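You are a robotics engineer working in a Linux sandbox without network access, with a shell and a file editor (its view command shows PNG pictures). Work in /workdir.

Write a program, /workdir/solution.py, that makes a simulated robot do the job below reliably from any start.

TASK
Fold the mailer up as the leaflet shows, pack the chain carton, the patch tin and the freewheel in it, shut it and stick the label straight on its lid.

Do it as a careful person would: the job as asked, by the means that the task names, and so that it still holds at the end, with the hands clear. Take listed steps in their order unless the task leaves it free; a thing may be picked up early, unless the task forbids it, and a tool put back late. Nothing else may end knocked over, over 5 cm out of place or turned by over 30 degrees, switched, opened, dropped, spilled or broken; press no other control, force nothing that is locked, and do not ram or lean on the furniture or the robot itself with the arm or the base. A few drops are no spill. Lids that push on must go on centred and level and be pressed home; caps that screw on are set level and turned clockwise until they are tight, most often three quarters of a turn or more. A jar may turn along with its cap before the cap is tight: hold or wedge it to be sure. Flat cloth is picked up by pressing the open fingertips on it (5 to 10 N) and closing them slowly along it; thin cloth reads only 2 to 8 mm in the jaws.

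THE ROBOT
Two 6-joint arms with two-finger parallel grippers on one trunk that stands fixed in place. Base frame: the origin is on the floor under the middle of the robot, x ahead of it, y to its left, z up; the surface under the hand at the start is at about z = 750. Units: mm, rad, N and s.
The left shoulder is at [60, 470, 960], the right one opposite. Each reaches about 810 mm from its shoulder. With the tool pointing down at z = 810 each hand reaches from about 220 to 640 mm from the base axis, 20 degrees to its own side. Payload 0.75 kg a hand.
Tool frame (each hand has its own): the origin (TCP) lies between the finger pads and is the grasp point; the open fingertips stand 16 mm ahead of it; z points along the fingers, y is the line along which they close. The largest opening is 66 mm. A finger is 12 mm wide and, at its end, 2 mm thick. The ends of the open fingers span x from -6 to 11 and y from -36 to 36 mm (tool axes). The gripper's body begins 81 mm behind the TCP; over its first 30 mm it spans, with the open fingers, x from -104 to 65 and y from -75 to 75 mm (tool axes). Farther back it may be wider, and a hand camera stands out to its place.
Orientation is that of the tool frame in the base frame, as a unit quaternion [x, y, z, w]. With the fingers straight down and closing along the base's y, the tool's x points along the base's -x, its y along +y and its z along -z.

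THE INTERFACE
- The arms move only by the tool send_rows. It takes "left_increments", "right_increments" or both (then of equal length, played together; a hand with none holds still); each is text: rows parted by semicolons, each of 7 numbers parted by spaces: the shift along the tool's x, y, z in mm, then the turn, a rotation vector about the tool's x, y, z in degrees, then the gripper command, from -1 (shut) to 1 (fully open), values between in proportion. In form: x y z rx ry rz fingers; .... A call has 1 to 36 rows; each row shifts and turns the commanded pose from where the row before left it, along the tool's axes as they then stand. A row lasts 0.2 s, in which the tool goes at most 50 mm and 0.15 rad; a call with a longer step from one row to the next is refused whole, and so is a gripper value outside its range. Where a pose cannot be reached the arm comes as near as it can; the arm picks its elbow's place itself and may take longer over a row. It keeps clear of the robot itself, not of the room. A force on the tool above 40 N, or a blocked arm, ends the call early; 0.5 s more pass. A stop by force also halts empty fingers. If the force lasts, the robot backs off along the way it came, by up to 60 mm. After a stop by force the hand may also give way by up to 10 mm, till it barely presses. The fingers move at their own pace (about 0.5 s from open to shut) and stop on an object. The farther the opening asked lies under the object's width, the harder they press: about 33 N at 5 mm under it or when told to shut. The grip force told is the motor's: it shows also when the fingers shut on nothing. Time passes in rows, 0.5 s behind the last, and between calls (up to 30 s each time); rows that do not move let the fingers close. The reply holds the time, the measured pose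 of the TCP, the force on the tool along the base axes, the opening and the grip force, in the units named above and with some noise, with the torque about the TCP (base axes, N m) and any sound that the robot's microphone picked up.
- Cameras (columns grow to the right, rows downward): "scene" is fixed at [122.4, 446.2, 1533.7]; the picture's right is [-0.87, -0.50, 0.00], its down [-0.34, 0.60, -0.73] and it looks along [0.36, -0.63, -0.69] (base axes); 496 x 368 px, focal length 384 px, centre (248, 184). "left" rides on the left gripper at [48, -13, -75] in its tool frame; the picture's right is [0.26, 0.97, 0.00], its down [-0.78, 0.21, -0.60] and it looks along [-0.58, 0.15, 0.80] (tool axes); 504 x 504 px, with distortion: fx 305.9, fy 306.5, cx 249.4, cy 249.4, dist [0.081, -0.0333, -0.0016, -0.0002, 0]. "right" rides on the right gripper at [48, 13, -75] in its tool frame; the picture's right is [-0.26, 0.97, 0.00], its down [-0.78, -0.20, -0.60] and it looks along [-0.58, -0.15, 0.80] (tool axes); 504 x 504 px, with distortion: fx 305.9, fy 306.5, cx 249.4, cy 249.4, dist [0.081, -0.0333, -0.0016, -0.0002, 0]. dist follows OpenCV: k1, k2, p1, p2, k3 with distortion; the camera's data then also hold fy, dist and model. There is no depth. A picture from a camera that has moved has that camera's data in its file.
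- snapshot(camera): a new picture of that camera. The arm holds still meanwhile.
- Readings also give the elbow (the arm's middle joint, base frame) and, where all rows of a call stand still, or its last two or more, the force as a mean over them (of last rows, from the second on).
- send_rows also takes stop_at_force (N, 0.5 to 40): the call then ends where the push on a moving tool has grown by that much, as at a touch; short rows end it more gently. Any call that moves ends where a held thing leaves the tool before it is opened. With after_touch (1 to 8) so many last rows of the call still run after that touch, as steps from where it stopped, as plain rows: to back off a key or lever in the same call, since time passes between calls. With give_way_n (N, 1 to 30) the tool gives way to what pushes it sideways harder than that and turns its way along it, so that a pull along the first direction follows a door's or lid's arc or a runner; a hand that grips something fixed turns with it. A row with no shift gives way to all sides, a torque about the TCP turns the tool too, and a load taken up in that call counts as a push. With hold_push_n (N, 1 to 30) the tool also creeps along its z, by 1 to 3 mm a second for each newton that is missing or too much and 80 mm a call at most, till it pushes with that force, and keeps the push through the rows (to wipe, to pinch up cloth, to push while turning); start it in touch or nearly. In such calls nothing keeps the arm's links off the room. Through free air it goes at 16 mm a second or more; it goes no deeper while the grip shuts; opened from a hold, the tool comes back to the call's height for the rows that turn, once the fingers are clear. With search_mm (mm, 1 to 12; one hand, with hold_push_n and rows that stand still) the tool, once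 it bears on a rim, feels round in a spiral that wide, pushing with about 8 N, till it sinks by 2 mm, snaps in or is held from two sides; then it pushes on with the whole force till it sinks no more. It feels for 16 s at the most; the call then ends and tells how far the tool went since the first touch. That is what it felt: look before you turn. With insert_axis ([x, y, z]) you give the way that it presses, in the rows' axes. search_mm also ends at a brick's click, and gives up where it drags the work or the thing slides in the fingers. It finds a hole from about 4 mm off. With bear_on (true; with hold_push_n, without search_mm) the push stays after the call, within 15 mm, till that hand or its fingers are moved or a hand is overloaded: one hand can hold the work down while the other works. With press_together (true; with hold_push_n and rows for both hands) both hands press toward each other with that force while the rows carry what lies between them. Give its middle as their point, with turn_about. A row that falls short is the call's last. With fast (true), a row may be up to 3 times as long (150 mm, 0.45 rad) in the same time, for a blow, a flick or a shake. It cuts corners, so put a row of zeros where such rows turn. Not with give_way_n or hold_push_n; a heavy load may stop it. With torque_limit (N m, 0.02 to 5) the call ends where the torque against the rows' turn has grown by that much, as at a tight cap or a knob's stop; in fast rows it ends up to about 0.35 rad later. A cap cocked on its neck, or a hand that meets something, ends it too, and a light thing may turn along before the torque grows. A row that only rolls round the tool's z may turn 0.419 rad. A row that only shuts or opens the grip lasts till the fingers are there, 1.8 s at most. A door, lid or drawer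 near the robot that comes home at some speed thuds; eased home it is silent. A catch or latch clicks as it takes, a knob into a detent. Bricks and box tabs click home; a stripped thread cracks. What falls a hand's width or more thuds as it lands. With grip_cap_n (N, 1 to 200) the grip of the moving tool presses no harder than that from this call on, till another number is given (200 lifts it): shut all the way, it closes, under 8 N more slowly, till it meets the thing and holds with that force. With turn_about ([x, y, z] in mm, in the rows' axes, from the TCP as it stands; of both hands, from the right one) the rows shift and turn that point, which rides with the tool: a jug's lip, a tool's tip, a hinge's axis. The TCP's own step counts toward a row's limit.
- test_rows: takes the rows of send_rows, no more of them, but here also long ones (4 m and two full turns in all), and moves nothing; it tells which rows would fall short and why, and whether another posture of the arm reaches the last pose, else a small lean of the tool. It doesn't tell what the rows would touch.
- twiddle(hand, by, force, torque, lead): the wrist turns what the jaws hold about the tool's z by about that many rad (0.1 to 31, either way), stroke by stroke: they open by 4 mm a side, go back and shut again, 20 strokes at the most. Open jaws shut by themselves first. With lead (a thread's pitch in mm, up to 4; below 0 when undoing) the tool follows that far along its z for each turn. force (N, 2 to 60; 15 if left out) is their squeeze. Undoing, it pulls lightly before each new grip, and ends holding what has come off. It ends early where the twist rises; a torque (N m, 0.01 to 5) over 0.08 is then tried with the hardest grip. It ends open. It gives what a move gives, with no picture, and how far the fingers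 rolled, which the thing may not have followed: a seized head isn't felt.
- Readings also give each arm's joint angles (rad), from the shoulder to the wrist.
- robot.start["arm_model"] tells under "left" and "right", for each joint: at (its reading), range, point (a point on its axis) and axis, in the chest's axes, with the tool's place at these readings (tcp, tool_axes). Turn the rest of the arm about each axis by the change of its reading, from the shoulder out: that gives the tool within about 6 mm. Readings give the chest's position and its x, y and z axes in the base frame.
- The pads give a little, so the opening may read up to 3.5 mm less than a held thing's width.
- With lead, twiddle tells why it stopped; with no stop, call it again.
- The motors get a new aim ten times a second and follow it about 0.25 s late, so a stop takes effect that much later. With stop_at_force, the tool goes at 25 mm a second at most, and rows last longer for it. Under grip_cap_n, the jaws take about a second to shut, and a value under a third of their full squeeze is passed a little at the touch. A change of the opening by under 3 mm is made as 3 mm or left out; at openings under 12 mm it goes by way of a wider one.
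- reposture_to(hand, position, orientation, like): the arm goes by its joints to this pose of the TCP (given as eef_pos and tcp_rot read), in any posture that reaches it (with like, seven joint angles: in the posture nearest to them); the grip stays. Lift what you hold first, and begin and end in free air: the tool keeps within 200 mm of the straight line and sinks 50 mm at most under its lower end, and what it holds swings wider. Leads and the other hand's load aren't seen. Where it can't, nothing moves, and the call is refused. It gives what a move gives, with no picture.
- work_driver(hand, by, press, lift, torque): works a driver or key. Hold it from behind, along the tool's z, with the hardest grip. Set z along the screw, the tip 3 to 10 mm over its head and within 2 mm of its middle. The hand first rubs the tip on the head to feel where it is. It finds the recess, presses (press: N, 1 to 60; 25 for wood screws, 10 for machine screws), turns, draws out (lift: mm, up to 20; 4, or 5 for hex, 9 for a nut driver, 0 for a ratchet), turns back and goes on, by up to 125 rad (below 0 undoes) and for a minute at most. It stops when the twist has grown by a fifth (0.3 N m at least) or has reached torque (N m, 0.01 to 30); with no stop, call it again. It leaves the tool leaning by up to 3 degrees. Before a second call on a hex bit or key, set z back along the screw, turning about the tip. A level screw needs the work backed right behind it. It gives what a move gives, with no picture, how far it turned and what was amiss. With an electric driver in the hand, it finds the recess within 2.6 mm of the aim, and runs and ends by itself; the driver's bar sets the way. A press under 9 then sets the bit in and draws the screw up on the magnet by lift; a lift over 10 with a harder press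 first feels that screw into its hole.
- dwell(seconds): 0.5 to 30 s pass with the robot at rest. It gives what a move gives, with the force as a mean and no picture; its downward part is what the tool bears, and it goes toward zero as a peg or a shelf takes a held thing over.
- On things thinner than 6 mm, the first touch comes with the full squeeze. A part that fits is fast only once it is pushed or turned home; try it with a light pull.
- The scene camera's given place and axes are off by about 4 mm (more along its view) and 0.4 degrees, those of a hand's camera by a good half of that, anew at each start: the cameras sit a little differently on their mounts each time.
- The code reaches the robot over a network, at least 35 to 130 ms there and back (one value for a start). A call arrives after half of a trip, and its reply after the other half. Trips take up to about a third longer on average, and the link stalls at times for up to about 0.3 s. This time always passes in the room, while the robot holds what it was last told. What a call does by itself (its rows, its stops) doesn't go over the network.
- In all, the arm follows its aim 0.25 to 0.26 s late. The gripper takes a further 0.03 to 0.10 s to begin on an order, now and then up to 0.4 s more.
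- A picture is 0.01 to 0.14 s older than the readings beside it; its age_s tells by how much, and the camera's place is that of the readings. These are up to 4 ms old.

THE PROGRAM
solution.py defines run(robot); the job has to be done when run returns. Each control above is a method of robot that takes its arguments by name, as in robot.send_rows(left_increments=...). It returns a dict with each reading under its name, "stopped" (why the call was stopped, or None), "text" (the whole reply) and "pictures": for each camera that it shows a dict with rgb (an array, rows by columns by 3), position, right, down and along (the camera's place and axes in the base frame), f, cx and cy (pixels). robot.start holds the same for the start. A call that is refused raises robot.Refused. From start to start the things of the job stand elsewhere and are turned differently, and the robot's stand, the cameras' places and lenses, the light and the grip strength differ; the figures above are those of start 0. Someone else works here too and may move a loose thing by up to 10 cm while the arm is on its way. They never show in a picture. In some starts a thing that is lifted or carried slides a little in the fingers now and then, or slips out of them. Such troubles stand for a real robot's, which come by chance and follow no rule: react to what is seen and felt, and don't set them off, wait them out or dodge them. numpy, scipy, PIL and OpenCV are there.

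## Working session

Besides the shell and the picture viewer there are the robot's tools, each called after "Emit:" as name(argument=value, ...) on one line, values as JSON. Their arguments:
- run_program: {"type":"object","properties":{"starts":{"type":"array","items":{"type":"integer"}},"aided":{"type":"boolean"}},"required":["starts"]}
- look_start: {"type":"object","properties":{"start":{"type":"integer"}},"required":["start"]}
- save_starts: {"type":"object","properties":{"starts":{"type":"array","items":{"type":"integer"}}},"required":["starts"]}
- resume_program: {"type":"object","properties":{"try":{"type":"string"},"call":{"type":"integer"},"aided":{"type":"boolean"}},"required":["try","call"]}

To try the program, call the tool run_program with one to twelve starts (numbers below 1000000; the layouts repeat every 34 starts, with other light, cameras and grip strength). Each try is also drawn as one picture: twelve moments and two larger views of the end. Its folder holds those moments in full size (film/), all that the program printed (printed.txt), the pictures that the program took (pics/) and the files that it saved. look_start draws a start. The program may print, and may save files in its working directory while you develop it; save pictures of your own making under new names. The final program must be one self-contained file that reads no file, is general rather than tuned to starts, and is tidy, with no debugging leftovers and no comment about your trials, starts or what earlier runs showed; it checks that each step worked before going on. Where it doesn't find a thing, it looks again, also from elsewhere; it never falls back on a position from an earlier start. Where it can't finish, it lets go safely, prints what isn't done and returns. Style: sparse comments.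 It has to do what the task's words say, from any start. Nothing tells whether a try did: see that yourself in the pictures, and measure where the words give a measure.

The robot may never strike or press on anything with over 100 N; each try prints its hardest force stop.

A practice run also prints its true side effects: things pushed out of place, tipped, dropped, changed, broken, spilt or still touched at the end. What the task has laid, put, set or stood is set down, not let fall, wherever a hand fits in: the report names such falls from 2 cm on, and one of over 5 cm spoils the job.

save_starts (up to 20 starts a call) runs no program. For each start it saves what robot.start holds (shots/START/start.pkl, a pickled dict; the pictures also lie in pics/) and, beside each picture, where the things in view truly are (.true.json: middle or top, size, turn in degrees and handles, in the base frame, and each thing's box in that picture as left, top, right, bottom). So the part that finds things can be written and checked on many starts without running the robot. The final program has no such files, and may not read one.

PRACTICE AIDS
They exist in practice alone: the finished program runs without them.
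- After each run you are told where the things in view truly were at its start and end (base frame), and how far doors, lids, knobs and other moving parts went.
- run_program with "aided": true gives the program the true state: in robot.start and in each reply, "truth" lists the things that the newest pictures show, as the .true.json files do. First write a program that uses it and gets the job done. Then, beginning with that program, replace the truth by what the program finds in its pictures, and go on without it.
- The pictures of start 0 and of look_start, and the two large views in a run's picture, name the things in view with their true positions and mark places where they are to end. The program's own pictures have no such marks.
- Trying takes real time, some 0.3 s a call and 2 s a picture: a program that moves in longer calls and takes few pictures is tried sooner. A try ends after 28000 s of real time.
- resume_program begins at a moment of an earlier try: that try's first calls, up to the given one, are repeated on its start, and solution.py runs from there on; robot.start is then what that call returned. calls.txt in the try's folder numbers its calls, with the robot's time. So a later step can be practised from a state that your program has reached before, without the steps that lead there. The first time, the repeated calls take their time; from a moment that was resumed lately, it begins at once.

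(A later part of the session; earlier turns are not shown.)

```bash
cd /workdir && cat src/f_fold.py
```

```text
HAND = {-1: 'left', 1: 'right'}
FRONT, BACK = -1, 1
PARK = .35, 0, 1.7, 0, 1.45, .35
FIRST_VIEWS = {
    'left': ((.79, .12, 1.96, .93, 1.02, .01), (.78, .78, .78, .32, 1.78, -.96), (1.14, .32, 1.78, -1.17, .69, -.86), (1.14, .51, 1.28, .17, 1.23, 1.03)),
    'right': ((.03, -.11, 2.16, .83, 1.47, .01), (1.17, .47, 1.31, -.73, 1.7, -.91), (1.18, .59, .99, 0, 1.37, 1.77), (.05, 0, 2.17, 1.24, .71, 1.88))}
CLOSE_VIEWS = ((.15, .33, 2.05, 1.28, .89, 2.06), (.81, .79, .95, .11, 1.36, 2.78), (1.43, .33, 1.72, -.66, .69, 2.82),
               (1.42, .43, 1.68, -.86, 1.61, -.43), (.55, .63, 1.69, 1.15, 1.1, -.43))
STAND_BY, SECOND_VIEW = (.28, .24, 1.89, .67, 1.34, -1.15), (.59, -.12, 1.96, .72, 1.21, 0)


class Folder(Bot):
    """Strokes on the mailer. Side s is 1 for the right and -1 for the left; u counts outwards on that side."""

    def __init__(self, robot):
        super().__init__(robot)
        self.box, self.folds = None, dict.fromkeys(PANELS, 0.0)
        self.squeezed, self.rolled = {1: False, -1: False}, {1: False, -1: False}

    def at(self, s, u, v, z):
        return self.box((s * u, v, z))

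    def towards(self, s, u, v, z):
        return self.box.R @ vec(s * u, v, z)

    def tool(self, s, out, back, roll):
        """Fingers down and closing along u, rolled about the vertical, the wrist leaning outwards and backwards."""
        return self.box.R @ expm(np.radians(vec(-back, s * out, 0))) @ rot(EZ, s * roll) @ frame(-EZ, -EX)

    def finger(self, s, u, v, z, R, opening, which=1):
        """The hand's pose that puts the tip of its outer (1) or inner (-1) finger at a point."""
        across = R[:, 1] * np.sign(R[:, 1] @ self.towards(s, which, 0, 0))
        return self.at(s, u, v, z) - across * opening / 2, R, opening

    def do(self, s, way, speed=5, rest=0, cap=None):
        self.move(speed, rest=rest, options=cap and {'grip_cap_n': cap}, **{HAND[s]: way})

    def reach(self, s, pose, height, avoid=None):
        self.hop(height, avoid, **{HAND[s]: pose})

    def stand_by(self, *sides, height=150):
        self.hop(height, **{HAND[s]: (*self.arms[HAND[s]].true(vec(*STAND_BY))[:2], 66) for s in sides})

    def sense(self, *sides, height=150, loose=()):
        """Look where the mailer is and how far its loose parts stand up. What is unexpected gets a look from elsewhere."""
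        loose = [*loose] + [name for name, is_loose in (
            ('back', self.folds['back'] and not self.rolled[1]), ('lid', self.folds['back']),
            ('flap', self.folds['back'] and self.folds['lid'] < 80)) if is_loose]
        self.stand_by(*sides, height=height)
        views = [self.look(HAND[s]) for s in sides]
        place, folds, score = track(views, self.box, self.folds, loose, 12)
        if score < .14 or any(abs(folds[name] - self.folds[name]) > 12 for name in loose):
            self.swing(**{HAND[s]: [SECOND_VIEW] for s in sides})
            views += [self.look(HAND[s]) for s in sides]
            self.swing(**{HAND[s]: [STAND_BY] for s in sides})
            place, folds, score = track(views, self.box, self.folds, loose, 12)
        if score < .14:
            place, folds, score = max((place, folds, score), track(views, self.box, self.folds, loose, 114), key=lambda fit: fit[2])
        self.score, self.views = score, len(views)
        if score < .09:
            raise Failed('the mailer is not to be seen')
        self.box, self.folds = place, folds
        return views

    def check(self, name, least, *sides, height=150, also=()):
        views = self.sense(*sides, height=height, loose=(name, *also))
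        if self.folds[name] < least:
            raise Failed('the %s has sprung back' % name)
        return views

    def check_pinch(self, s):
        if not 1.2 < self.arms[HAND[s]].width < 14:
            raise Failed('the card is not between the fingers')

    def leaning(self, s, p):
        """Fingers pointing away from the shoulder as far as it takes to reach a point on the table."""
        out = (p - self.arms[HAND[s]].points[0]) * [1, 1, 0]
        tilt = np.interp(np.linalg.norm(out), (540, 620, 700), (12, 28, 47))
        return frame(unit(out) * sind(tilt) - EZ * cosd(tilt), np.cross(EZ, out))

    def from_shoulder(self, s, p):
        return np.linalg.norm(p[..., :2] - self.arms[HAND[s]].points[0, :2], axis=-1)

    def hold(self, s, u, v, lean, z=5, push=15):
        """Press the card to the table with the shut fingers."""
        p, arm = self.at(s, u, v, z), self.arms[HAND[s]]
        distance = np.linalg.norm(arm.aim[0] - p)
        if distance > 8 or not arm.push.any():
            self.reach(s, (p + 12 * EZ, self.tool(s, *lean), 0), 25 if distance < 90 else 150 if self.folds['right outer'] else 110)
            self.do(s, [(p,), (None, None, None, -push * EZ)], 8)

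    def pry(self, s, u, v, radius, lift, roll, lean):
        """Lift an edge off the table: the outer finger closes on it with a light, steady push and rises."""
        def pose(z, out=0):
            R = self.tool(s, 8.5 + lean * max(z, 0) / lift, 0, roll)
            return self.finger(s, u + out - radius + np.sqrt(radius ** 2 - z ** 2), v, z + level, R, 58)[:2]

        arm, inwards, level = self.arms[HAND[s]], self.towards(s, -1, 0, 0), 0
        self.do(s, [(*pose(8, 8), 58, 0 * EZ), pose(-1, 8), (None, None, None, -4 * EZ)], 6)
        level = max(arm.pose[0][2] - arm.aim[0][2] - 3, 0)
        self.do(s, [(*pose(-1), 0, 4 * inwards - 3 * EZ)], 3, rest=4, cap=4)
        self.note('closed')
        self.do(s, [(None, None, None, 4 * inwards)] + [pose(z) for z in (0, 1, 2, 3, 4, 5.5, 7, 9, *range(11, lift + 1, 3))], 5)
        self.note('pried')

    def stand_up(self, s, u, v, radius, lift, roll, grip):
        """Stand a flat panel upright by its outer edge and pinch it."""
        def beside(z):
            return self.finger(s, u + 8, v, z, self.tool(s, 8.5, 0, roll), 58)

        self.reach(s, beside(12), 80)
        self.pry(s, u, v, radius, lift, roll, 0)
        for attempt in range(3):
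            self.do(s, [(*beside(lift - 3), 0 * EZ)], 8)
            self.pry(s, u, v, radius, lift, roll, 9)
            self.do(s, [(*self.finger(s, u - .58 * radius, v, lift, self.tool(s, 16, 0, roll), 40)[:2], None, 0 * EZ), grip], 4, rest=4)
            self.note('stood')
            if self.arms[HAND[s]].width < 25:
                self.do(s, [(None, None, 9), (None,), (None, None, 0)], rest=4, cap=200)
                if self.arms[HAND[s]].width > 1.2:
                    return
            self.do(s, [(self.at(s, u - 25, v, 75), None, 58), beside(70)], 15)
        raise Failed('the card does not come up')

    def stand_ear(self, s, end, lean):
        R = self.tool(s, 0, lean, 180)
        grip, ear = self.on_ear(s, end, 0, 90, R), self.folds[HAND[s] + (' back ear' if end == BACK else ' front ear')]
        if ear < 55:
            return self.stand_up(s, 142.5, end * 84, 52, 23, 165, grip)
        p = self.on_ear(s, end, 0, ear, R)[0]
        self.reach(s, (p + 45 * EZ, R, 50), 90)
        self.do(s, [(p,), (*grip, 0)], 8, rest=4)
        self.check_pinch(s)

    def fold_back_ear(self, s):
        self.hold(-s, 0, 82, (30, 13, -115))
        self.stand_ear(s, BACK, 0)
        self.hold(-s, 47, 20, (32, -1, -119))
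        tips = (93, 32, 2), (80, 30, 5), (66, 22, 8), (57, 14, 8), (54, 8, 8)
        way = [self.finger(s, u, 84, z, self.tool(s, out, 0, 180), 36) for u, z, out in tips]
        self.do(s, way + [(None, None, None, -6 * EZ)], 7)
        self.wait(6)
        self.note('pressed')
        self.do(s, [(*way[3], 0 * EZ), way[2], way[1], self.finger(s, 110, 84, 45, self.tool(s, 0, 0, 180), 66)], 15)
        self.folds[HAND[s] + ' back ear'] = 102
        self.check(HAND[s] + ' back ear', 82, 1, -1, height=100)

    def on_ear(self, s, end, wall, ear, R, r=26, l=41):
        """The hand's place for a pinch r from the wall's crease and l from the ear's."""
        n = l * sind(ear)
        p = self.at(s, 90 + l * cosd(ear), end * (56.5 + r * cosd(wall) - n * sind(wall)), 1.3 + r * sind(wall) + n * cosd(wall))
        return p + 5 * R[:, 2], R

    def raise_front(self):
        """Swing the front wall up by its pinched ear, which a downward push holds past halfway, and open the ear again."""
        self.hold(1, 20, -76, (35, 12, -112))
        self.stand_ear(-1, FRONT, -20)
        self.hold(1, 30, -25, (35, 10, -125))
        way = []
        for wall in range(10, 91, 10):
            R = self.tool(-1, 0, np.interp(wall, (0, 45, 60, 90), (-20, 25, 25, 0)), 180)
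            up, inwards = np.interp(wall, (10, 25, 40, 60, 90), (2, 1, -2, -8, -10)), np.interp(wall, (10, 40, 60, 90), (1, 4, 3, 0))
            way.append((*self.on_ear(-1, FRONT, wall, 90, R), 0, self.towards(-1, 0, inwards, up)))
        self.do(-1, way, 5)
        self.note('raise')
        self.do(-1, [(*self.on_ear(-1, FRONT, 90, ear, self.tool(-1, 0, 0, ear + 90)), 0, -9 * max(sind(ear), 0) * EZ)
                     for ear in range(75, -46, -15)], 8)
        self.wait(2)
        self.do(-1, [(None, None, 50)], rest=2)
        self.folds.update({'front': 50, 'left front ear': -8})
        self.check('front', 33, 1, -1, height=120, also=['left front ear'])

    def overfold_front(self):
        """Card springs back, so the wall is held well past upright for a while."""
        def pose(wall, off=0):
            if wall < 90:
                v, z = -63 * cosd(wall) - np.interp(wall, (55, 90), (20, 3)), 63 * sind(wall) - 26
            else:
                v, z = -43 * cosd(wall) - 3 * sind(wall), 1.3 + 43 * sind(wall) - 3 * cosd(wall)
            return self.at(-1, -9, v - 56.5 - off, z), self.tool(-1, *(np.interp(wall, (60, 97), x) for x in ((23, 31), (19, 12), (5, -89)))), 0

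        self.hold(1, 55, 26, (25, 0, -85))
        start = np.clip(self.folds['front'], 48, 70)
        self.reach(-1, pose(start, 16), 100)
        self.do(-1, [(*pose(a), self.towards(-1, 0, sind(a), cosd(a)) * a / 30) for a in np.linspace(start, 156, 13)], 6)
        self.wait(15)
        self.note('over')
        self.do(-1, [(*pose(a), 0 * EZ) for a in (139, 122, 105, 97)] + [(pose(70)[0],)], 10)
        self.folds.update({'front': 90, 'left front ear': -12, 'right front ear': -24})
        self.check('front', 80, 1, -1, height=120, also=['left front ear', 'right front ear'])

    def fold_front_ear(self, s):
        name = HAND[s] + ' front ear'
        self.hold(-s, 66, 23, (31, 7, -82))
        poses = [self.on_ear(s, FRONT, 89, ear, self.tool(s, 0, 0, max(ear, -12) - 90), 38, 38) for ear in np.linspace(self.folds[name], 163, 12)]
        self.reach(s, (*poses[0], 46), 90)
        self.do(s, [(None, None, 0)], rest=4)
        self.check_pinch(s)
        self.do(s, poses[1:], 8)
        self.wait(10)
        self.note('ear over')
        self.do(s, [self.on_ear(s, FRONT, 89, ear, self.tool(s, 0, 0, ear - 90), 38, 38) for ear in (148, 133, 118, 104)] + [(None, None, 36)], 12, rest=1)
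        self.folds[name] = 92
        self.check(name, 72, 1, -1, height=120, also=['front', HAND[-s] + ' front ear'])

    def about_back(self, pose, angle):
        crease, Q = self.at(1, 0, 56.5, 1.3), rot(self.box.R[:, 0], angle)
        return crease + Q @ (pose[0] - crease), Q @ pose[1]

    def raise_back(self):
        """Turn the back wall up by its left ear. The wrist has room for some 45 degrees at a time, so it takes new grips.
        Gives the pose that holds the wall firmly upright."""
        wall = min(self.folds['back'], 85)
        for i, (ear, r) in enumerate(((76, 39), (76, 37), (88, 33))[np.searchsorted((12, 22), wall):]):
            R = rot(self.towards(-1, 0, -1, 0), 90 - ear) @ self.tool(-1, 0, min(15 + wall, 60), 180)
            p, R = grip = self.about_back((self.on_ear(-1, BACK, 0, ear, R, r, 39)[0], R), wall)
            p, turn = p + self.towards(-1, -1, 0, 0) * 39 * sind(self.folds['left back ear'] - ear) / 2, min(47, 87 - wall)
            if not i:
                self.reach(-1, (p - 25 * R[:, 2], R, 44), 80 + wall)
            self.do(-1, [(p, R, 44, 0 * EZ), (*grip, 0)], 8, rest=4)
            self.note('pinched')
            self.check_pinch(-1)
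            self.do(-1, [(*self.about_back(grip, a), 0, -3 * EZ) for a in np.linspace(0, turn, 7)[1:]], 5, rest=1)
            self.note('turned')
            if ear < 80:
                self.wait(8)
                self.do(-1, [(*self.about_back(grip, 35), 0, 0 * EZ), (None, None, 44)], 8, rest=2)
                wall = self.folds['back'] = (wall + 34) / 2
                self.folds['left back ear'] = 84
                self.note('free')
        R = self.about_back(grip, min(turn, np.interp(self.box.origin[0], (325, 350), (34, 47))))[1]
        self.do(-1, [(self.about_back(grip, 91 - wall)[0], R, None, -16 * EZ)], 4, rest=2)
        self.note('stop')
        firm = (*self.arms['left'].aim, None, -18 * EZ)
        self.do(-1, [(*self.about_back(self.arms['left'].pose, -5), None, -8 * EZ)], rest=2)
        self.folds['back'] = 86
        self.note('eased')
        return firm

    def lift_side(self, s):
        """Kink a side so that its edge stays off the table, then get a finger under it and swing it up."""
        def tip(angle, r, out, back=0):
            return self.finger(s, 93.3 + r * cosd(angle), -15, r * sind(angle), self.tool(s, out, back, 0), 58)

        lean = 28 if s == 1 else 35
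        if self.rolled[-s]:
            self.steady_by_side(-s)
        else:
            self.hold(-s, 66, 23, (31, 7, -82))
        self.reach(s, tip(5, 139, 8.5), 80 + 2 * self.folds[HAND[s] + ' outer'])
        self.pry(s, 224.3, -15, 66, 38, 0, 0)
        self.do(s, [(*tip(15, 136, 10), 0 * EZ), tip(6, 138, 24), tip(0, 134, lean)], 7, cap=200)
        self.note('side')
        way = [tip(*x) for x in ((0, 127, lean), (4, 124, lean), (11, 121, lean), (25, 120, 32), (45, 112, 32), (52, 85, 32, -5),
                                 (60, 60, 30, -12), (80, 58, 22, -21), (99, 58, 16, -24))]
        self.do(s, way, 5)
        self.note('side')
        self.wait(4)
        self.do(s, way[-2:-5:-1] + [tip(42, 145, 34), (self.at(s, 195, -20, 150), None, 66)], 12)
        self.folds.update({HAND[s] + ' outer': 48, HAND[s] + ' top': 3, HAND[s] + ' inner': 5})
        self.check(HAND[s] + ' outer', 34, *[s] if self.rolled[-s] else [s, -s])

    def inner_finger(self, s, tips):
        return [self.finger(s, u, -2, z, self.tool(s, out, -12, 180), w, -1) for u, z, out, w in tips]

    def upright_side(self, s):
        way = self.inner_finger(s, [(u, z, 10, 56) for u, z in ((218, 50), (194, 70), (168, 93), (141, 106), (116, 104), (104, 90))])
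        self.reach(s, way[0], 150)
        self.do(s, way[1:], 7)
        self.note('upright')

    def curl_side(self, s, angles):
        """Bend the wall's top over, pushing close to its crease, or the weaker crease beyond would give instead."""
        way = [(*self.inner_finger(s, [(93.3 - 17 * sind(a), 64.3 + 17 * cosd(a), 12, 56)])[0], self.towards(s, -cosd(a), 0, -sind(a)) * 7)
               for a in angles]
        self.do(s, way, 3)
        self.note('curl')

    def regain_side(self, s):
        """A rolled wall that was let go springs half open: push it upright and bring the inner finger down on it."""
        way = [self.finger(s, u, -2, z, self.tool(s, out, -12, 180), w) for u, z, out, w in (
            (150, 42, 32, 60), (134, 38, 32, 60), (120, 46, 30, 54), (106, 51, 27, 48), (94, 52, 22, 42), (94, 52, 8, 40), (95, 42, 4, 40))]
        self.reach(s, way[0], 150)
        self.do(s, way[1:], 4)
        self.note('regained')

    def roll_side(self, s):
        way = self.inner_finger(s, [(71, 52, 10, 56), (63, 40, 6, 54), (62, 28, 3, 50), (66, 18, 0, 40)])
        self.do(s, [(*way[0], -4 * EZ), (*way[1], 0 * EZ)][self.squeezed[s]:], 4)
        self.wait(6)
        self.note('curl')
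        self.do(s, way[2:], 6)
        self.do(s, [(self.at(s, u, -4, z), None, w) for u, z, w in ((84, 17, 30), (85, 18, 22), (87, 19, 14))], 1.2, rest=2)
        self.squeezed[s] = True
        self.folds.update({HAND[s] + ' outer': 90, HAND[s] + ' top': 72, HAND[s] + ' inner': 108, HAND[s] + ' front ear': 90, HAND[s] + ' back ear': 90})
        self.note('squeezed')

    def shove(self, s, force):
        """A firm push down, which may well end in a stop by force."""
        with suppress(Failed):
            self.do(s, [(None, None, None, -force * EZ)], rest=3)
        self.note('push')

    def click_tabs(self, s):
        """Pinch the rolled wall at its foot and slide down to start the tabs, then press them home from above."""
        R = self.tool(s, 0, -12, 180)
        for force in (33, 36, 38):
            for z in (14, 10):
                self.do(s, [(None, None, 24, 0 * EZ), (None,), (self.at(s, 88, -4, z), R), (None, None, 0)], rest=5)
                self.note('low')
            self.check_pinch(s)
            self.shove(s, force)
            self.do(s, [(None, None, None, 0 * EZ), (None, None, 24), (None,), (self.at(s, 89, -4, 80),), (None, None, 0), (None,), (None,)], 12)
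            self.do(s, [(self.at(s, 88, -4, 68),)], 4)
            self.shove(s, force - 2)
            self.do(s, [(None, None, None, 0 * EZ), (self.at(s, 89, -4, 80),), (None, None, 24), (None,)], 12)
            if self.clicks > 1:
                self.rolled[s] = True
                self.folds.update({'front': 90, 'back': 90, HAND[s] + ' top': 86, HAND[s] + ' inner': 94})
                return
        raise Failed('the tabs do not click')

    def hold_side(self, s, height=150, push=8):
        self.reach(s, (self.at(s, 90, -30, 80), self.tool(s, 0, -15, 180), 30), height)
        self.do(s, [(self.at(s, 90, -20, 38),), (None, None, 0), (None,), (None,), (None,), (None, None, None, -push * EZ)], 12)
        self.check_pinch(s)

    def steady_by_side(self, s):
        if self.arms[HAND[s]].opening:
            self.hold_side(s)
            self.sense(-s)

    def free_side(self, s):
        self.do(s, [(None, None, None, 0 * EZ), (None, None, 30), (None,), (self.at(s, 90, -32, 85),)], 12)

    def roll_right_side(self):
        """The back wall has to be held up till the rolled side locks its ear."""
        if self.rolled[1]:
            return
        held = self.folds['back'] < 50
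        if held:
            self.hold(1, 45, 4, (15, -15, 177))
        firm = self.raise_back()
        if held:
            self.do(1, [(None, None, None, 0 * EZ), (self.at(1, 52, 3, 50),), (self.at(1, 100, -16, 135),)], 15)
        self.check('back', 72, 1, also=['right outer'])
        if self.squeezed[1]:
            self.do(-1, [(*self.about_back(firm, -1), None, -15 * EZ)], rest=2)
            self.regain_side(1)
        else:
            self.upright_side(1)
            self.do(-1, [firm], rest=2)
            self.curl_side(1, (-12, 15, 35, 55))
            self.do(-1, [(*self.about_back(firm, -2), None, -12 * EZ)], rest=1)
            self.curl_side(1, (75, 95))
        self.roll_side(1)
        self.click_tabs(1)
        self.hold_side(1, 80)
        self.do(-1, [(None, None, None, 0 * EZ), (None, None, 30)], rest=3)
        p, R = self.arms['left'].aim
        self.do(-1, [(p - 50 * R[:, 2],), (self.at(-1, 130, -25, 100),)], 15)
        self.sense(-1)

    def roll_left_side(self):
        if self.rolled[-1]:
            return
        self.steady_by_side(1)
        if self.squeezed[-1]:
            self.regain_side(-1)
        else:
            self.upright_side(-1)
            self.curl_side(-1, (-12, 15, 35, 55, 75, 95))
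        self.roll_side(-1)
        self.click_tabs(-1)
        self.sense(-1)

    def wait(self, seconds):
        self.update(self.robot.dwell(seconds=seconds))

    def note(self, tag):
        pass
```

```bash
cd /workdir && cat src/j_job.py; cat dev/dbg.py; cat dev/nt.sh dev/ed.py
```

```text
class Job(Labeller):
    def __init__(self, robot):
        super().__init__(robot)
        self.spot, self.ready = None, False

    def gauge(self, views, guess, reach, turn):
        """Measure the flat blank from several postures, and with it how the arms' readings are off."""
        shots, place = [], None
        for h, postures in views.items():
            for q in postures:
                self.swing(**{h: [q]})
                found = measure_blank(self.look(h), *((place, 75, 14) if place else (guess, reach, turn)))
                if found:
                    shots.append(found[0])
                    place = place or found[1]
            self.swing(**{h: [PARK]})
        if min(sum(view.arm is arm for view, _, _ in shots) for arm in self.arms.values()) < 2:
            raise Failed('the flat mailer is not to be seen')
        self.box, self.misfit = calibrate(shots, place)
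        for arm in self.arms.values():
            arm.settle()

    def find_blank(self, guess):
        for q in FIRST_VIEWS['right'][1::-1] + FIRST_VIEWS['right'][2:]:
            self.swing(right=[q])
            found = measure_blank(self.look('right'), guess, 120, 30)
            if found:
                self.box = locate(found[0])
                return
        raise Failed('the flat mailer is not to be seen')

    def slide_blank(self, spot):
        """Slide the flat blank to a spot with a fingertip of each hand."""
        left = min(vec((-120, 85, 4), (-190, 0, 4), (-120, -85, 4)),
                   key=lambda p: self.from_shoulder(-1, self.box(p)) + 3 * max(290 - self.box(p)[0], 0) - p[1] / 2)
        miss = spot.xyt - self.box.xyt
        miss[:2] += 4 * unit(miss[:2])
        places = [Place(*(self.box.xyt + miss * f)) for f in np.linspace(0, 1, 6)]
        ways = {HAND[s]: [(at(p), self.leaning(s, at(p))) for at in places] for s, p in ((-1, left), (1, (115, 85, 4)))}
        self.hop(110, **{h: (way[0][0] + 20 * EZ, way[0][1], 0) for h, way in ways.items()})
        self.move(10, **{h: [way[0], (None, None, None, -7 * EZ)] for h, way in ways.items()})
        self.move(10, 3, 1, **{h: way[1:] for h, way in ways.items()})
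        self.go(25, **{h: [(None, None, None, 0 * EZ), (way[-1][0] + 60 * EZ,), (way[-1][0] + 90 * EZ, None, 66)] for h, way in ways.items()})

    def lay_out(self):
        """Clear the table and draw the flat blank to the spot that both hands reach."""
        self.swing(left=[PARK], right=[PARK])
        if not self.box:
            self.gauge(dict(reversed(FIRST_VIEWS.items())), Place(340, -150, -np.pi / 2), 160, 50)
        else:
            self.find_blank(self.box)
        feeder = self.find_label().flat(grid(np.linspace(-30, 100, 8), (-60, 60)).reshape(-1, 2))
        self.swing(right=[PARK])
        views = self.survey()
        back, self.left_edge = room_behind(views, self.items.values()), table_end(views, np.arange(280, 600, 3), np.arange(200, 440, 3))
        x = min(back - 298, 348)
        y = (feeder[:, 1] + np.interp(feeder[:, 0] - x, (25, 90, 130), (335, 275, 200))).max()
        self.spot = Place(x, np.clip(y, -25, 10), -np.pi / 2)
        self.note('room %d %d %d spot %s' % (back, self.left_edge, self.wall, self.spot.origin))
        for attempt in range(6):
            self.clear_table(self.spot)
            self.swing(left=[PARK], right=[PARK])
            miss = self.spot.xyt - self.box.xyt
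            if -5 < miss[0] < 6 and abs(miss[1]) < 9 and abs(miss[2]) < np.radians(2.5):
                return self.gauge({h: CLOSE_VIEWS + (STAND_BY,) for h in HANDS}, self.box, 60, 12)
            self.slide_blank(self.spot)
            self.swing(left=[PARK], right=[PARK])
            self.find_blank(self.spot)
            self.note('drawn')
        raise Failed('the flat mailer does not slide into place')

    def centre(self):
        """Slide the mailer back to its spot if it has wandered: by its rolled wall, or under a fingertip of each hand."""
        for attempt in range(3):
            miss, shut = self.box.xyt - self.spot.xyt, self.folds['lid'] > 72
            near = max(-10, 322 - self.spot.xyt[0]) < miss[0] < 13 and abs(miss[1]) < 20 and abs(miss[2]) < np.radians(6)
            if near or self.label_pinch or self.label_laid or 12 < self.folds['lid'] and not shut:
                return
            self.back_off()
            sides = (1,) if self.rolled[1] and not shut else (-1, 1)
            for s in sides:
                if shut:
                    self.hold(s, 70, -5, (35, 5, -130), LID + 2, 8)
                elif self.rolled[1]:
                    self.hold_side(s, push=0)
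                else:
                    self.hold(s, *(45, 4, (15, -15, 177)) if self.folds[HAND[s] + ' outer'] > 10 else (125, 0, (25, 0, -130)), push=8)
            places = [Place(*xyt) for xyt in np.linspace(self.box.xyt, self.spot.xyt, 6)[1:]]
            grips = {HAND[s]: self.arms[HAND[s]].aim for s in sides}
            self.move(10, 3, 1, **{h: [(at(self.box.local(p)), at.R @ self.box.R.T @ R) for at in places] for h, (p, R) in grips.items()})
            self.box = self.spot
            self.back_off()
            self.sense(1, -1)
            self.note('centred')

    def back_off(self):
        """Let go of the card and draw both hands back along their fingers."""
        self.put_back()
        rows = {}
        for h, arm in self.arms.items():
            grip = -1 if h == 'right' and self.label_pinch else min((arm.width + 18) / 33 - 1, 1)
            step = -15 if arm.pose[0][2] < TABLE + 230 else 0
            rows[h + '_increments'] = '; '.join('0 0 %d 0 0 0 %.3f' % (z, grip) for z in [0] * 3 + [step] * 4 + [0])
            arm.opening = (grip + 1) * 33
        for attempt in range(3):
            self.update(self.robot.send_rows(**rows, grip_cap_n=200))
            if not self.reply['stopped']:
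                break
        for arm in self.arms.values():
            arm.settle()
        self.stand_by(*[-1] if self.label_pinch else [1, -1])

    def work(self, step, *args, loose=(), tries=4):
        """Do a step. After a mishap let go, look at what has become of things, and go on from there."""
        for attempt in range(tries):
            try:
                if attempt:
                    self.back_off()
                    self.look_again(loose, attempt)
                if self.ready:
                    self.centre()
                return step(*args)
            except Failed as trouble:
                self.note('!! %s %s: %s' % (step.__name__, args, trouble))
                if attempt == tries - 1:
                    raise

    def look_again(self, loose, attempt):
        self.items = {}
        if self.ready:
            self.sense(*[-1] if self.label_pinch else [1, -1], loose=loose)
        if self.rolled[-1] and self.folds['lid'] < -12 and len(self.packed) < len(ITEMS):
            self.look_inside()
        elif self.ready and not self.rolled[-1] and attempt > 1:
            self.clear_table(self.spot)

    def fold(self):
        self.work(self.lay_out, tries=6)
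        self.ready = True
        for s in (1, -1):
            self.work(self.fold_back_ear, s, loose=[HAND[s] + ' back ear'])
        front = ['front', 'left front ear', 'right front ear']
        self.work(self.raise_front, loose=front)
        self.work(self.overfold_front, loose=front)
        for s in (-1, 1):
            self.work(self.fold_front_ear, s, loose=front)
        for s, roll in ((1, self.roll_right_side), (-1, self.roll_left_side)):
            self.work(self.lift_side, s, loose=[HAND[s] + ' outer'])
            self.clicks = 0
            self.work(roll, loose=[HAND[s] + ' outer'] + ['back', 'left back ear'] * (s == 1))

    def fill(self):
        self.spot = Place(350, *self.spot.xyt[1:])
        self.work(self.bend_lid_back)
        self.items = {}
        for name in ITEMS:
            self.work(self.pack, name, tries=7)

    def close(self):
        self.work(self.shut, loose=['left wing', 'right wing'])

    def label(self):
        self.spot = Place(372, *self.spot.xyt[1:])
        self.work(self.stick_label)
        self.inspect_label()

    def give_up(self):
        with suppress(Exception):
            if self.label_pinch:
                self.return_label()
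        self.label_pinch = None
        with suppress(Exception):
            self.put_back()
        with suppress(Exception):
            self.back_off()


def run(robot):
    job = Job(robot)
    stages = {'folded': job.fold, 'packed': job.fill, 'shut': job.close, 'labelled': job.label}
    for name, stage in list(stages.items()):
        try:
            stage()
        except Exception as trouble:
            job.give_up()
            print('Stopped, as %s. Not done: the mailer is not %s.' % (trouble, ', not '.join(stages)))
            return
        del stages[name]
    print('The mailer is folded, packed, shut and labelled.')


import pickle, base64, copy, re
CHECK=False
np.set_printoptions(suppress=True, precision=1, linewidth=220)
RESUME=None
import builtins
NOTES=[]
def print(*a,**k):
    t=' '.join(map(str,a)); NOTES.append(t)
    if DRY or t.startswith(('FAILED','END','!!')): builtins.print(t[:300])
DRY=False; QUIET=(); PEEK=()
def pk(v): return ('N',tuple(v)) if isinstance(v,Pinch) else ('P',v.xyt) if isinstance(v,Place) else {k:pk(x) for k,x in v.items()} if isinstance(v,dict) else v
def unpk(v): return Pinch(*v[1]) if isinstance(v,tuple) and len(v)==2 and isinstance(v[0],str) and v[0]=='N' else Place(*v[1]) if isinstance(v,tuple) and len(v)==2 and isinstance(v[0],str) and v[0]=='P' else {k:unpk(x) for k,x in v.items()} if isinstance(v,dict) else v
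class Log:
    def __init__(s, robot):
        s.r=robot; s.start=robot.start; s.Refused=robot.Refused; s.T={}; s.n=0; s.states={}; s.b=None; s.V={}; s.log=[]
        if RESUME: s.n=RESUME['n']; s.start=RESUME['start']; s.T=RESUME['T']
        s.see(robot.start); s.log.append((s.n,'start',{},robot.start))
    def see(s,r):
        for t in r.get('truth',[]): s.T[t['name']]=t
        s.fresh={t['name'] for t in r.get('truth',[])}
    def __getattr__(s, n):
        def f(**k):
            if n=='send_rows' and CHECK:
                t=s.r.test_rows(**{a:v for a,v in k.items() if a.endswith('increments')})['text']; s.n+=1
                if 'every row' not in t: print('!!',s.n+1,re.sub(r'(row \d+), [\d, ]*',r'\1.. ',t)[:170])
            r=getattr(s.r,n)(**k); s.n+=1; s.log.append((s.n,n,k,r if n=='snapshot' else {a:v for a,v in r.items() if a!='pictures'})); s.see(r); s.keep(); return r
        return f
    def keep(s):
        if s.b: s.states[s.n]=copy.deepcopy(dict(arms={h:vars(a) for h,a in s.b.arms.items()},V=s.V,T=s.T,mem={k:pk(v) for k,v in vars(s.b).items() if k not in ('robot','reply','arms')}))
    def save(s):
        st=dict(s.start); st['pictures']={c:{k:v for k,v in p.items() if k!='rgb'} for c,p in st['pictures'].items()}
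        open('notes.txt','w').write('\n'.join(NOTES)+'\n')
        pickle.dump(s.log,open('log.pkl','wb')); pickle.dump((st,s.states),open('states.pkl','wb'))
    def place(s):
        m=s.T['mailer']; return Place(m['centre'][0],m['centre'][1],np.radians(m['yaw']))
    def angles(s):
        ab=lambda n:''.join(w[0] for w in n.split()[1:]).upper()
        m=s.T['mailer']
        return '[%d %d %d y%d t%d] '%(*m['centre'],m['yaw'],m['tilt'])+' '.join('%s%d'%(ab(n),round(t['now'])) for n,t in sorted(s.T.items()) if 'now' in t and abs(t['now'])>1.5 and n in s.fresh)
def side(b,s='right'):
    T=b.robot.T; a=[T['mailer %s %s'%(s,x)]['now'] for x in ('outer wall','wall top','inner wall')]; c=np.cumsum(a)
    print('   tab u%.1f z%.1f'%(93.3+cosd(c)@[63,6.8,64.3],1.3+sind(c)@[63,6.8,64.3]))
def say(b,place,tag='',hands=HANDS):
    o='%d %s'%(b.robot.n,tag)
    for h in hands:
        a=b.arms[h]; o+=' %s %s e%s F%s w%.0f'%(h[0],place.local(a.pose[0]),(a.pose[0]-a.aim[0])@place.R,np.round(a.force@place.R).astype(int),a.width)
    print(o,b.robot.angles() if 'mailer' in b.robot.T else '',' '.join(l[:70] for l in b.reply['text'].split('\n') if not l.startswith(('left','right','chest','clock'))))
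def guarded(f):
    def run(robot):
        raw=robot.start; robot=Log(robot); b=robot.b=Dev(robot)
        if RESUME:
            for h,a in b.arms.items(): vars(a).update({k:v for k,v in RESUME['arms'][h].items() if k!='eye'})
            robot.V=RESUME['V']; vars(b).update(unpk(RESUME.get('mem',{})))
            if 'left_eef_pos' in raw: b.update(raw)
        try: f(b,robot,robot.V)
        except Failed as e:
            import traceback; print('FAILED',robot.n,e,[f.name for f in traceback.extract_tb(e.__traceback__)][2:5])
        finally: print('END',robot.n,b.reply['clock'],robot.angles() if 'mailer' in robot.T else ''); robot.save()
    return run
NAMES={n:('mailer '+{'front':'front wall','back':'back wall','lid':'lid','flap':'tuck flap'}.get(n,n.replace('outer','outer wall').replace('inner','inner wall').replace('top','wall top').replace('wing','lid wing'))) for n in PANELS if n!='base'}
AB={n:''.join(w[0] for w in n.split()).upper() if ' ' in n else {'front':'F','back':'B','lid':'LID','flap':'FLAP'}.get(n) for n in PANELS}
AB.update({h+' '+e+' ear':h[0].upper()+e[0].upper() for h in HANDS for e in ('front','back')})
class Dev(Job):
    last='left'
    def note(s,tag,hands=None):
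        s.robot.keep()
        if tag.startswith('!!'): print('!!',s.robot.n,tag[3:230]); return
        if not DRY and (tag not in QUIET) and s.box:
            if tag in PEEK: s.look(s.last)
            say(s,s.box,tag,[h for h in HANDS if h==s.last] if hands is None else hands)
            if tag in ('squeezed','low','push') and 'mailer' in s.robot.T: side(s,s.last)
    def do(s,side,*a,**k):
        s.last=HAND[side]; Folder.do(s,side,*a,**k)
    def roll_side(s,x):
        if DRY: s.folds.update({HAND[x]+' '+n:0 for n in ('outer','top','inner')})
        Job.roll_side(s,x)
        if DRY: s.clicks=2
    def gauge(s,*a):
        Job.gauge(s,*a)
        if 'mailer' in s.robot.T:
            s.robot.V['d']=s.box.xyt-s.robot.place().xyt; print('cal',s.robot.V['d']*[1,1,57.3],np.abs(s.misfit).max(1))
    def survey(s):
        v=Job.survey(s); print(s.robot.n,'survey',{n[:5]:(*p.xyt[:2].astype(int).tolist(),int(p.xyt[2]*57.3)) for n,p in s.items.items()}); return v
    def sense(s,*sides,**k):
        if DRY:
            s.stand_by(*sides,height=k.get('height',150)); s.swing(**{HAND[x]:[SECOND_VIEW,STAND_BY] for x in sides}); return []
        prior=s.box.xyt,dict(s.folds); s.score=0; s.views=0
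        try: return Job.sense(s,*sides,**k)
        finally:
            s.robot.V.setdefault('senses',[]).append((s.robot.n,s.views,*prior))
            o=''
            if 'mailer' in s.robot.T:
                s.look('scene'); e=(s.box.xyt-here(s).xyt)*[1,1,57.3]
                o='err %s '%e+' '.join('%s%+d'%(AB[n],s.folds[n]-s.robot.T[t]['now']) for n,t in NAMES.items() if t in s.robot.fresh and abs(s.folds[n]-s.robot.T[t]['now'])>5)
            s.note('== t%d v%d s%.2f %s |'%(s.reply['clock'],s.views,s.score,o),[])
def here(b):
    t=b.robot.place().xyt; return Place(*(t+b.robot.V.get('d',0)))
def item(b,n):
    t=b.robot.T[n]; return Place(*t['centre'][:2],np.radians(t['yaw']))
def inbox(b):
    for n in ITEMS:
        t=b.robot.T[n]; print('  ',n,b.box.local(vec(*t['centre'])),t['yaw']+90,t['tilt'],n in b.robot.fresh)
TRAY={'front':90,'back':90,**{h+' '+n:a for h in HANDS for n,a in (('outer',90),('top',86),('inner',94),('front ear',90),('back ear',90))}}
# nt.sh run from to [pattern]: notes, shortened
awk -v a=$2 -v b=$3 '$1+0>=a && $1+0<=b' /workdir/runs/$1*/notes.txt | sed -E 's/  +/ /g; s/\[ /[/g; s/\. / /g' | grep -E "${4:-.}" | cut -c1-190
def sub(f,a,b,n=1):
    s=open(f).read(); assert s.count(a)>=1,(f,a); assert n==0 or s.count(a)==n,(f,a,s.count(a)); open(f,'w').write(s.replace(a,b))
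def between(f,a,b,new):
    s=open(f).read(); i=s.index(a); j=s.index(b,i) if b else len(s); open(f,'w').write(s[:i]+new+s[j:])
```

```bash
cd /workdir && sh dev/nt.sh 098_start17 205 260; echo; sh dev/nt.sh 098_start20 215 250; diff <(sed -n '/def lift_side/,/def inner_finger/p' src_096/f_fold.py) <(sed -n '/def lift_side/,/def inner_finger/p' src/f_fold.py); diff <(sed -n '/def lift_side/,/def inner_finger/p' tmp/sol097.py) <(sed -n '/def lift_side/,/def inner_finger/p' src/f_fold.py)
```

```text
208 closed r [200.8 -15.6 4.5] e[5.2 -0.6 1.2] F[18 -7 12] w56 [332 -24 751 y-92 t0] FW90 LBE102 LFE91 RFE91 
209 pried r [188.2 -16.9 42.2] e[4.6 -1.9 -0.1] F[15 -4 1] w56 [333 -23 751 y-92 t0] FW90 LBE102 LFE91 RFE91 RIW21 RWT14 
210 side r [201.5 -17 15.2] e[-0.2 -2 1.6] F[2 0 8] w59 [333 -22 751 y-92 t0] FW90 LBE102 LFE91 RIW2 RWT-2 
212 side r [56.9 -16.9 64.9] e[0.5 -0.2 -0.2] F[8 -3 3] w57 [334 -21 751 y-93 t0] FW89 LBE102 LFE91 RBE102 RFE100 
222 == t609 v4 s0.22 err [-0.5 0 0 ] | [335 -22 752 y-93 t0] LFE91 RBE102 RFE91 RIW5 
228 == t616 v2 s0.21 err [-1 0 0.] | [335 -22 752 y-93 t0] LFE91 RBE102 RFE91 RIW5 
233 closed r [200.2 -15.6 4.2] e[4.6 -0.6 0.9] F[16 -7 16] w54 [335 -22 751 y-93 t0] FW88 LBE102 LFE91 RFE91 RIW5 
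234 pried r [181.8 -12.7 45.9] e[-1.8 2.4 3.6] F[4 1 -4] w36 [335 -22 751 y-93 t0] FW88 LBE102 LFE91 RFE91 RIW39 RWT14 
235 side r [202.6 -14.9 15.7] e[0.9 0.1 2.1] F[-1 2 2] w58 [335 -22 751 y-93 t0] FW88 LBE102 LFE91 RIW16 RWT2 
237 side r [57.5 -15.6 66.7] e[1.2 1.1 1.7] F[8 -1 2] w58 [335 -22 751 y-93 t0] FW88 LBE102 LFE91 RBE102 RFE91 ROW6 
247 == t670 v4 s0.20 err [-0.5 -0.5 0 ] RF+21 RI-52 | [336 -23 752 y-93 t0] LFE91 RBE102 RFE74 RIW58 ROW6 RWT3 
257 == t682 v4 s0.19 err [-0.5 -1 0 ] RF+21 RI-52 | [336 -23 752 y-93 t0] LFE91 RBE102 RFE74 RIW58 ROW6 RWT3 

219 closed r [200.5 -14.3 4.9] e[4.9 0.7 1.6] F[17 -12 17] w57 [349 -35 751 y-89 t0] FW88 LBE102 LFE90 RFE91 
220 pried r [189.2 -14 42.9] e[5.6 1 0.6] F[14 -6 0] w57 [350 -35 751 y-89 t0] FW88 LBE102 LFE90 RFE91 RIW21 RWT14 
221 side r [202.8 -13.6 15.6] e[1.1 1.4 2 ] F[2 0 7] w58 [350 -34 751 y-89 t0] FW88 LBE102 LFE90 RIW3 RWT-2 
223 side r [58 -14.3 65.4] e[1.7 2.3 0.3] F[8 -3 2] w58 [351 -34 751 y-89 t0] FW88 LBE102 LFE90 RBE102 RFE100 
233 == t629 v4 s0.18 err [-1 -1 0.8] RF+19 | [352 -35 752 y-89 t0] LBE102 LFE90 RBE102 RFE73 RIW6 
239 == t636 v2 s0.18 err [-1 -1 0.8] RF+19 | [352 -35 752 y-89 t0] LBE102 LFE90 RBE102 RFE73 RIW6 
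244 closed r [200 -14 5.4] e[4.3 1 2.1] F[18 -10 16] w54 [353 -36 751 y-89 t0] FW87 LBE102 LFE90 RFE73 RIW6 
245 pried r [181.7 -13.8 42.6] e[-1.9 1.2 0.3] F[3 0 -4] w26 [353 -36 751 y-89 t0] FW87 LBE102 LFE90 RFE73 RIW23 ROW14 RWT14 
246 side r [202.9 -14.2 15.9] e[1.2 0.8 2.3] F[4 -5 14] w58 [353 -36 751 y-89 t0] FW87 LBE102 LFE90 RFE73 RIW8 
248 side r [63.2 -14.1 61.7] e[6.9 2.5 -3.3] F[14 -7 5] w60 [353 -36 751 y-89 t0] FW82 LBE102 LFE90 RFE126 RIW8 ROW94 
6c6,11
<         self.reach(s, tip(5, 139, 8.5), 80)
---
>         lean = 28 if s == 1 else 35
>         if self.rolled[-s]:
>             self.steady_by_side(-s)
>         else:
>             self.hold(-s, 66, 23, (31, 7, -82))
>         self.reach(s, tip(5, 139, 8.5), 80 + 2 * self.folds[HAND[s] + ' outer'])
8c13
<         self.do(s, [(*tip(15, 136, 10), 0 * EZ), tip(6, 138, 24), tip(0, 134, 28)], 7, cap=200)
---
>         self.do(s, [(*tip(15, 136, 10), 0 * EZ), tip(6, 138, 24), tip(0, 134, lean)], 7, cap=200)
10c15
<         way = [tip(*x) for x in ((0, 123, 28), (10, 122, 30), (25, 120, 32), (45, 112, 32), (52, 85, 32, -5),
---
>         way = [tip(*x) for x in ((0, 127, lean), (4, 124, lean), (11, 121, lean), (25, 120, 32), (45, 112, 32), (52, 85, 32, -5),
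16a22
>         self.check(HAND[s] + ' outer', 34, *[s] if self.rolled[-s] else [s, -s])
5a6
>         lean = 28 if s == 1 else 35
12c13
<         self.do(s, [(*tip(15, 136, 10), 0 * EZ), tip(6, 138, 24), tip(0, 134, 28)], 7, cap=200)
---
>         self.do(s, [(*tip(15, 136, 10), 0 * EZ), tip(6, 138, 24), tip(0, 134, lean)], 7, cap=200)
14c15
<         way = [tip(*x) for x in ((0, 123, 28), (10, 122, 30), (25, 120, 32), (45, 112, 32), (52, 85, 32, -5),
---
>         way = [tip(*x) for x in ((0, 127, lean), (4, 124, lean), (11, 121, lean), (25, 120, 32), (45, 112, 32), (52, 85, 32, -5),
```

```bash
cd /workdir && sh dev/nt.sh 098_start15 222 250; echo; sh dev/nt.sh 098_start3 245 300;
```

```text
222 eased l [-92.7 19.7 29.1] e[0.3 -1.5 -2 ] F[-5 -5 7] w2 [362 -18 751 y-91 t0] BW89 FW88 LBE89 LFE89 RBE102 RFE83 ROW42 
226 == t664 v1 s0.25 err [-2.5 -8 -0.5] | [362 -18 751 y-91 t0] BW89 FW87 LBE89 LFE89 RIW6 
228 upright r [131.9 -0.5 84.6] e[0.3 1 -0.5] F[6 -5 2] w56 [362 -18 751 y-91 t0] LBE89 LFE89 RFE88 RIW9 ROW83 RWT4 
230 curl r [103.2 0.1 73.7] e[-3.6 1.5 5.5] F[12 -6 13] w55 [362 -17 751 y-91 t0] LBE88 LFE89 RBE101 RFE95 RIW21 RLW-7 ROW91 RWT29 
232 curl r [100.6 -0.3 59.2] e[-3.2 1.1 2.1] F[-3 1 10] w56 [362 -17 751 y-91 t0] LBE88 LFE89 RBE101 RFE91 RIW15 ROW88 RWT94 
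234 curl r [85.7 1 38.7] e[-4.2 2.7 1.5] F[4 -1 3] w54 [362 -17 751 y-91 t0] LBE88 LFE89 RBE91 RFE89 RIW45 ROW89 RWT98 
236 squeezed r [82.9 -1.3 22.7] e[-4.1 2.7 3.7] F[-10 6 -3] w16 [360 -21 752 y-91 t0] LBE87 LFE87 RBE90 RFE89 RIW95 ROW89 RWT76 
246 == t711 v4 s0.03 err [75.5 2 -5.5] LF+15 RO+38 RT+18 RI+61 | [284 -28 795 y-86 t49] LBE82 LFE74 RBE87 RFE89 RIW46 ROW52 RWT54 

248 == t707 v1 s0.25 err [-2.1 0.8 -0.3] | [354 -28 753 y-90 t1] BW85 FW88 LBE88 LFE88 RIW7 
250 upright r [132.6 -1.2 86.1] e[1.1 0.3 0.9] F[6 -4 2] w56 [355 -28 754 y-90 t2] LBE88 LFE88 RBE102 RFE90 RIW10 ROW85 RWT4 
252 curl r [104.7 -1 73.4] e[-2.1 0.4 5.1] F[12 -6 10] w56 [353 -25 751 y-91 t0] LBE89 LFE88 RBE102 RFE90 RIW37 RLW-6 ROW90 RWT26 
254 curl r [103 -1.4 57.3] e[-0.7 0 0.3] F[0 1 6] w56 [353 -25 751 y-91 t0] LBE90 LFE88 RBE102 RFE90 RIW35 ROW88 RWT82 
256 curl r [87.1 0.8 40.6] e[-2.7 2.5 3.4] F[4 -3 4] w53 [353 -25 751 y-91 t0] LBE89 LFE88 RBE92 RFE90 RIW36 ROW89 RWT98 
258 squeezed r [88.6 -0.5 22.6] e[0 0 0.] F[-2 2 -1] w14 [354 -25 752 y-91 t0] LBE89 LFE88 RBE90 RFE90 RIW99 ROW90 RWT80 heard: click, click stopped in row 9 (right hand): the held thing lef
264 == t749 v2 s0.22 err [-0.6 -1.7 -0.3] RT-8 RI+9 | [354 -25 751 y-91 t0] RBE90 RFE90 RIW99 ROW90 RWT80 
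266 pinched l [-91.5 24.3 33.2] e[-0.2 1.7 0.2] F[-6 -4 4] w2 [354 -26 751 y-92 t0] BW90 FW88 LBE89 LFE88 
267 turned l [-91.3 23.8 32.4] e[-0.1 2.2 0.5] F[6 4 10] w2 [354 -26 751 y-92 t0] BW91 FW88 LBE89 LFE88 
268 stop l [-91.4 23.9 32.3] e[-0.1 4.4 3 ] F[7 5 21] w2 [354 -26 752 y-92 t0] BW91 FW88 LBE89 LFE88 
269 eased l [-91.5 25.7 34.1] e[-0.2 -1 -1 ] F[-7 -6 7] w2 [354 -26 754 y-92 t2] BW90 FW88 LBE88 LFE88 
272 == t768 v1 s0.25 err [-1.1 0.8 0.7] | [355 -26 754 y-92 t2] BW90 FW88 LBE88 LFE88 
279 == t780 v2 s0.23 err [-0.6 1.8 0.5] RT-8 RI+9 | [350 -26 751 y-89 t0] RBE90 RFE90 RIW99 ROW90 RWT81 
286 survey {'patch': (602, 300, 0), 'freew': (508, 284, 0), 'chain': (398, 333, 10)}
288 pinched l [-92.1 24.7 33.9] e[-0.8 2 0.9] F[-5 -2 4] w2 [355 -24 752 y-87 t0] BW90 FW88 LBE87 LFE83 
289 turned l [-91.7 24.4 32.8] e[-0.4 2.9 1 ] F[6 2 12] w2 [354 -24 752 y-87 t0] BW91 FW88 LBE87 LFE83 
290 stop l [-91.7 24.5 32.8] e[-0.4 5 3.5] F[3 4 21] w2 [354 -24 752 y-87 t0] BW91 FW88 LBE88 LFE83 
291 eased l [-93 26.9 35.6] e[-1.3 -0.5 0.1] F[-5 -4 0] w2 [354 -23 755 y-88 t3] BW90 FW88 LBE88 LFE83 
294 == t817 v1 s0.24 err [-0.6 1.8 0.2] B-5 | [355 -23 755 y-87 t3] BW90 FW88 LBE88 LFE83 
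```

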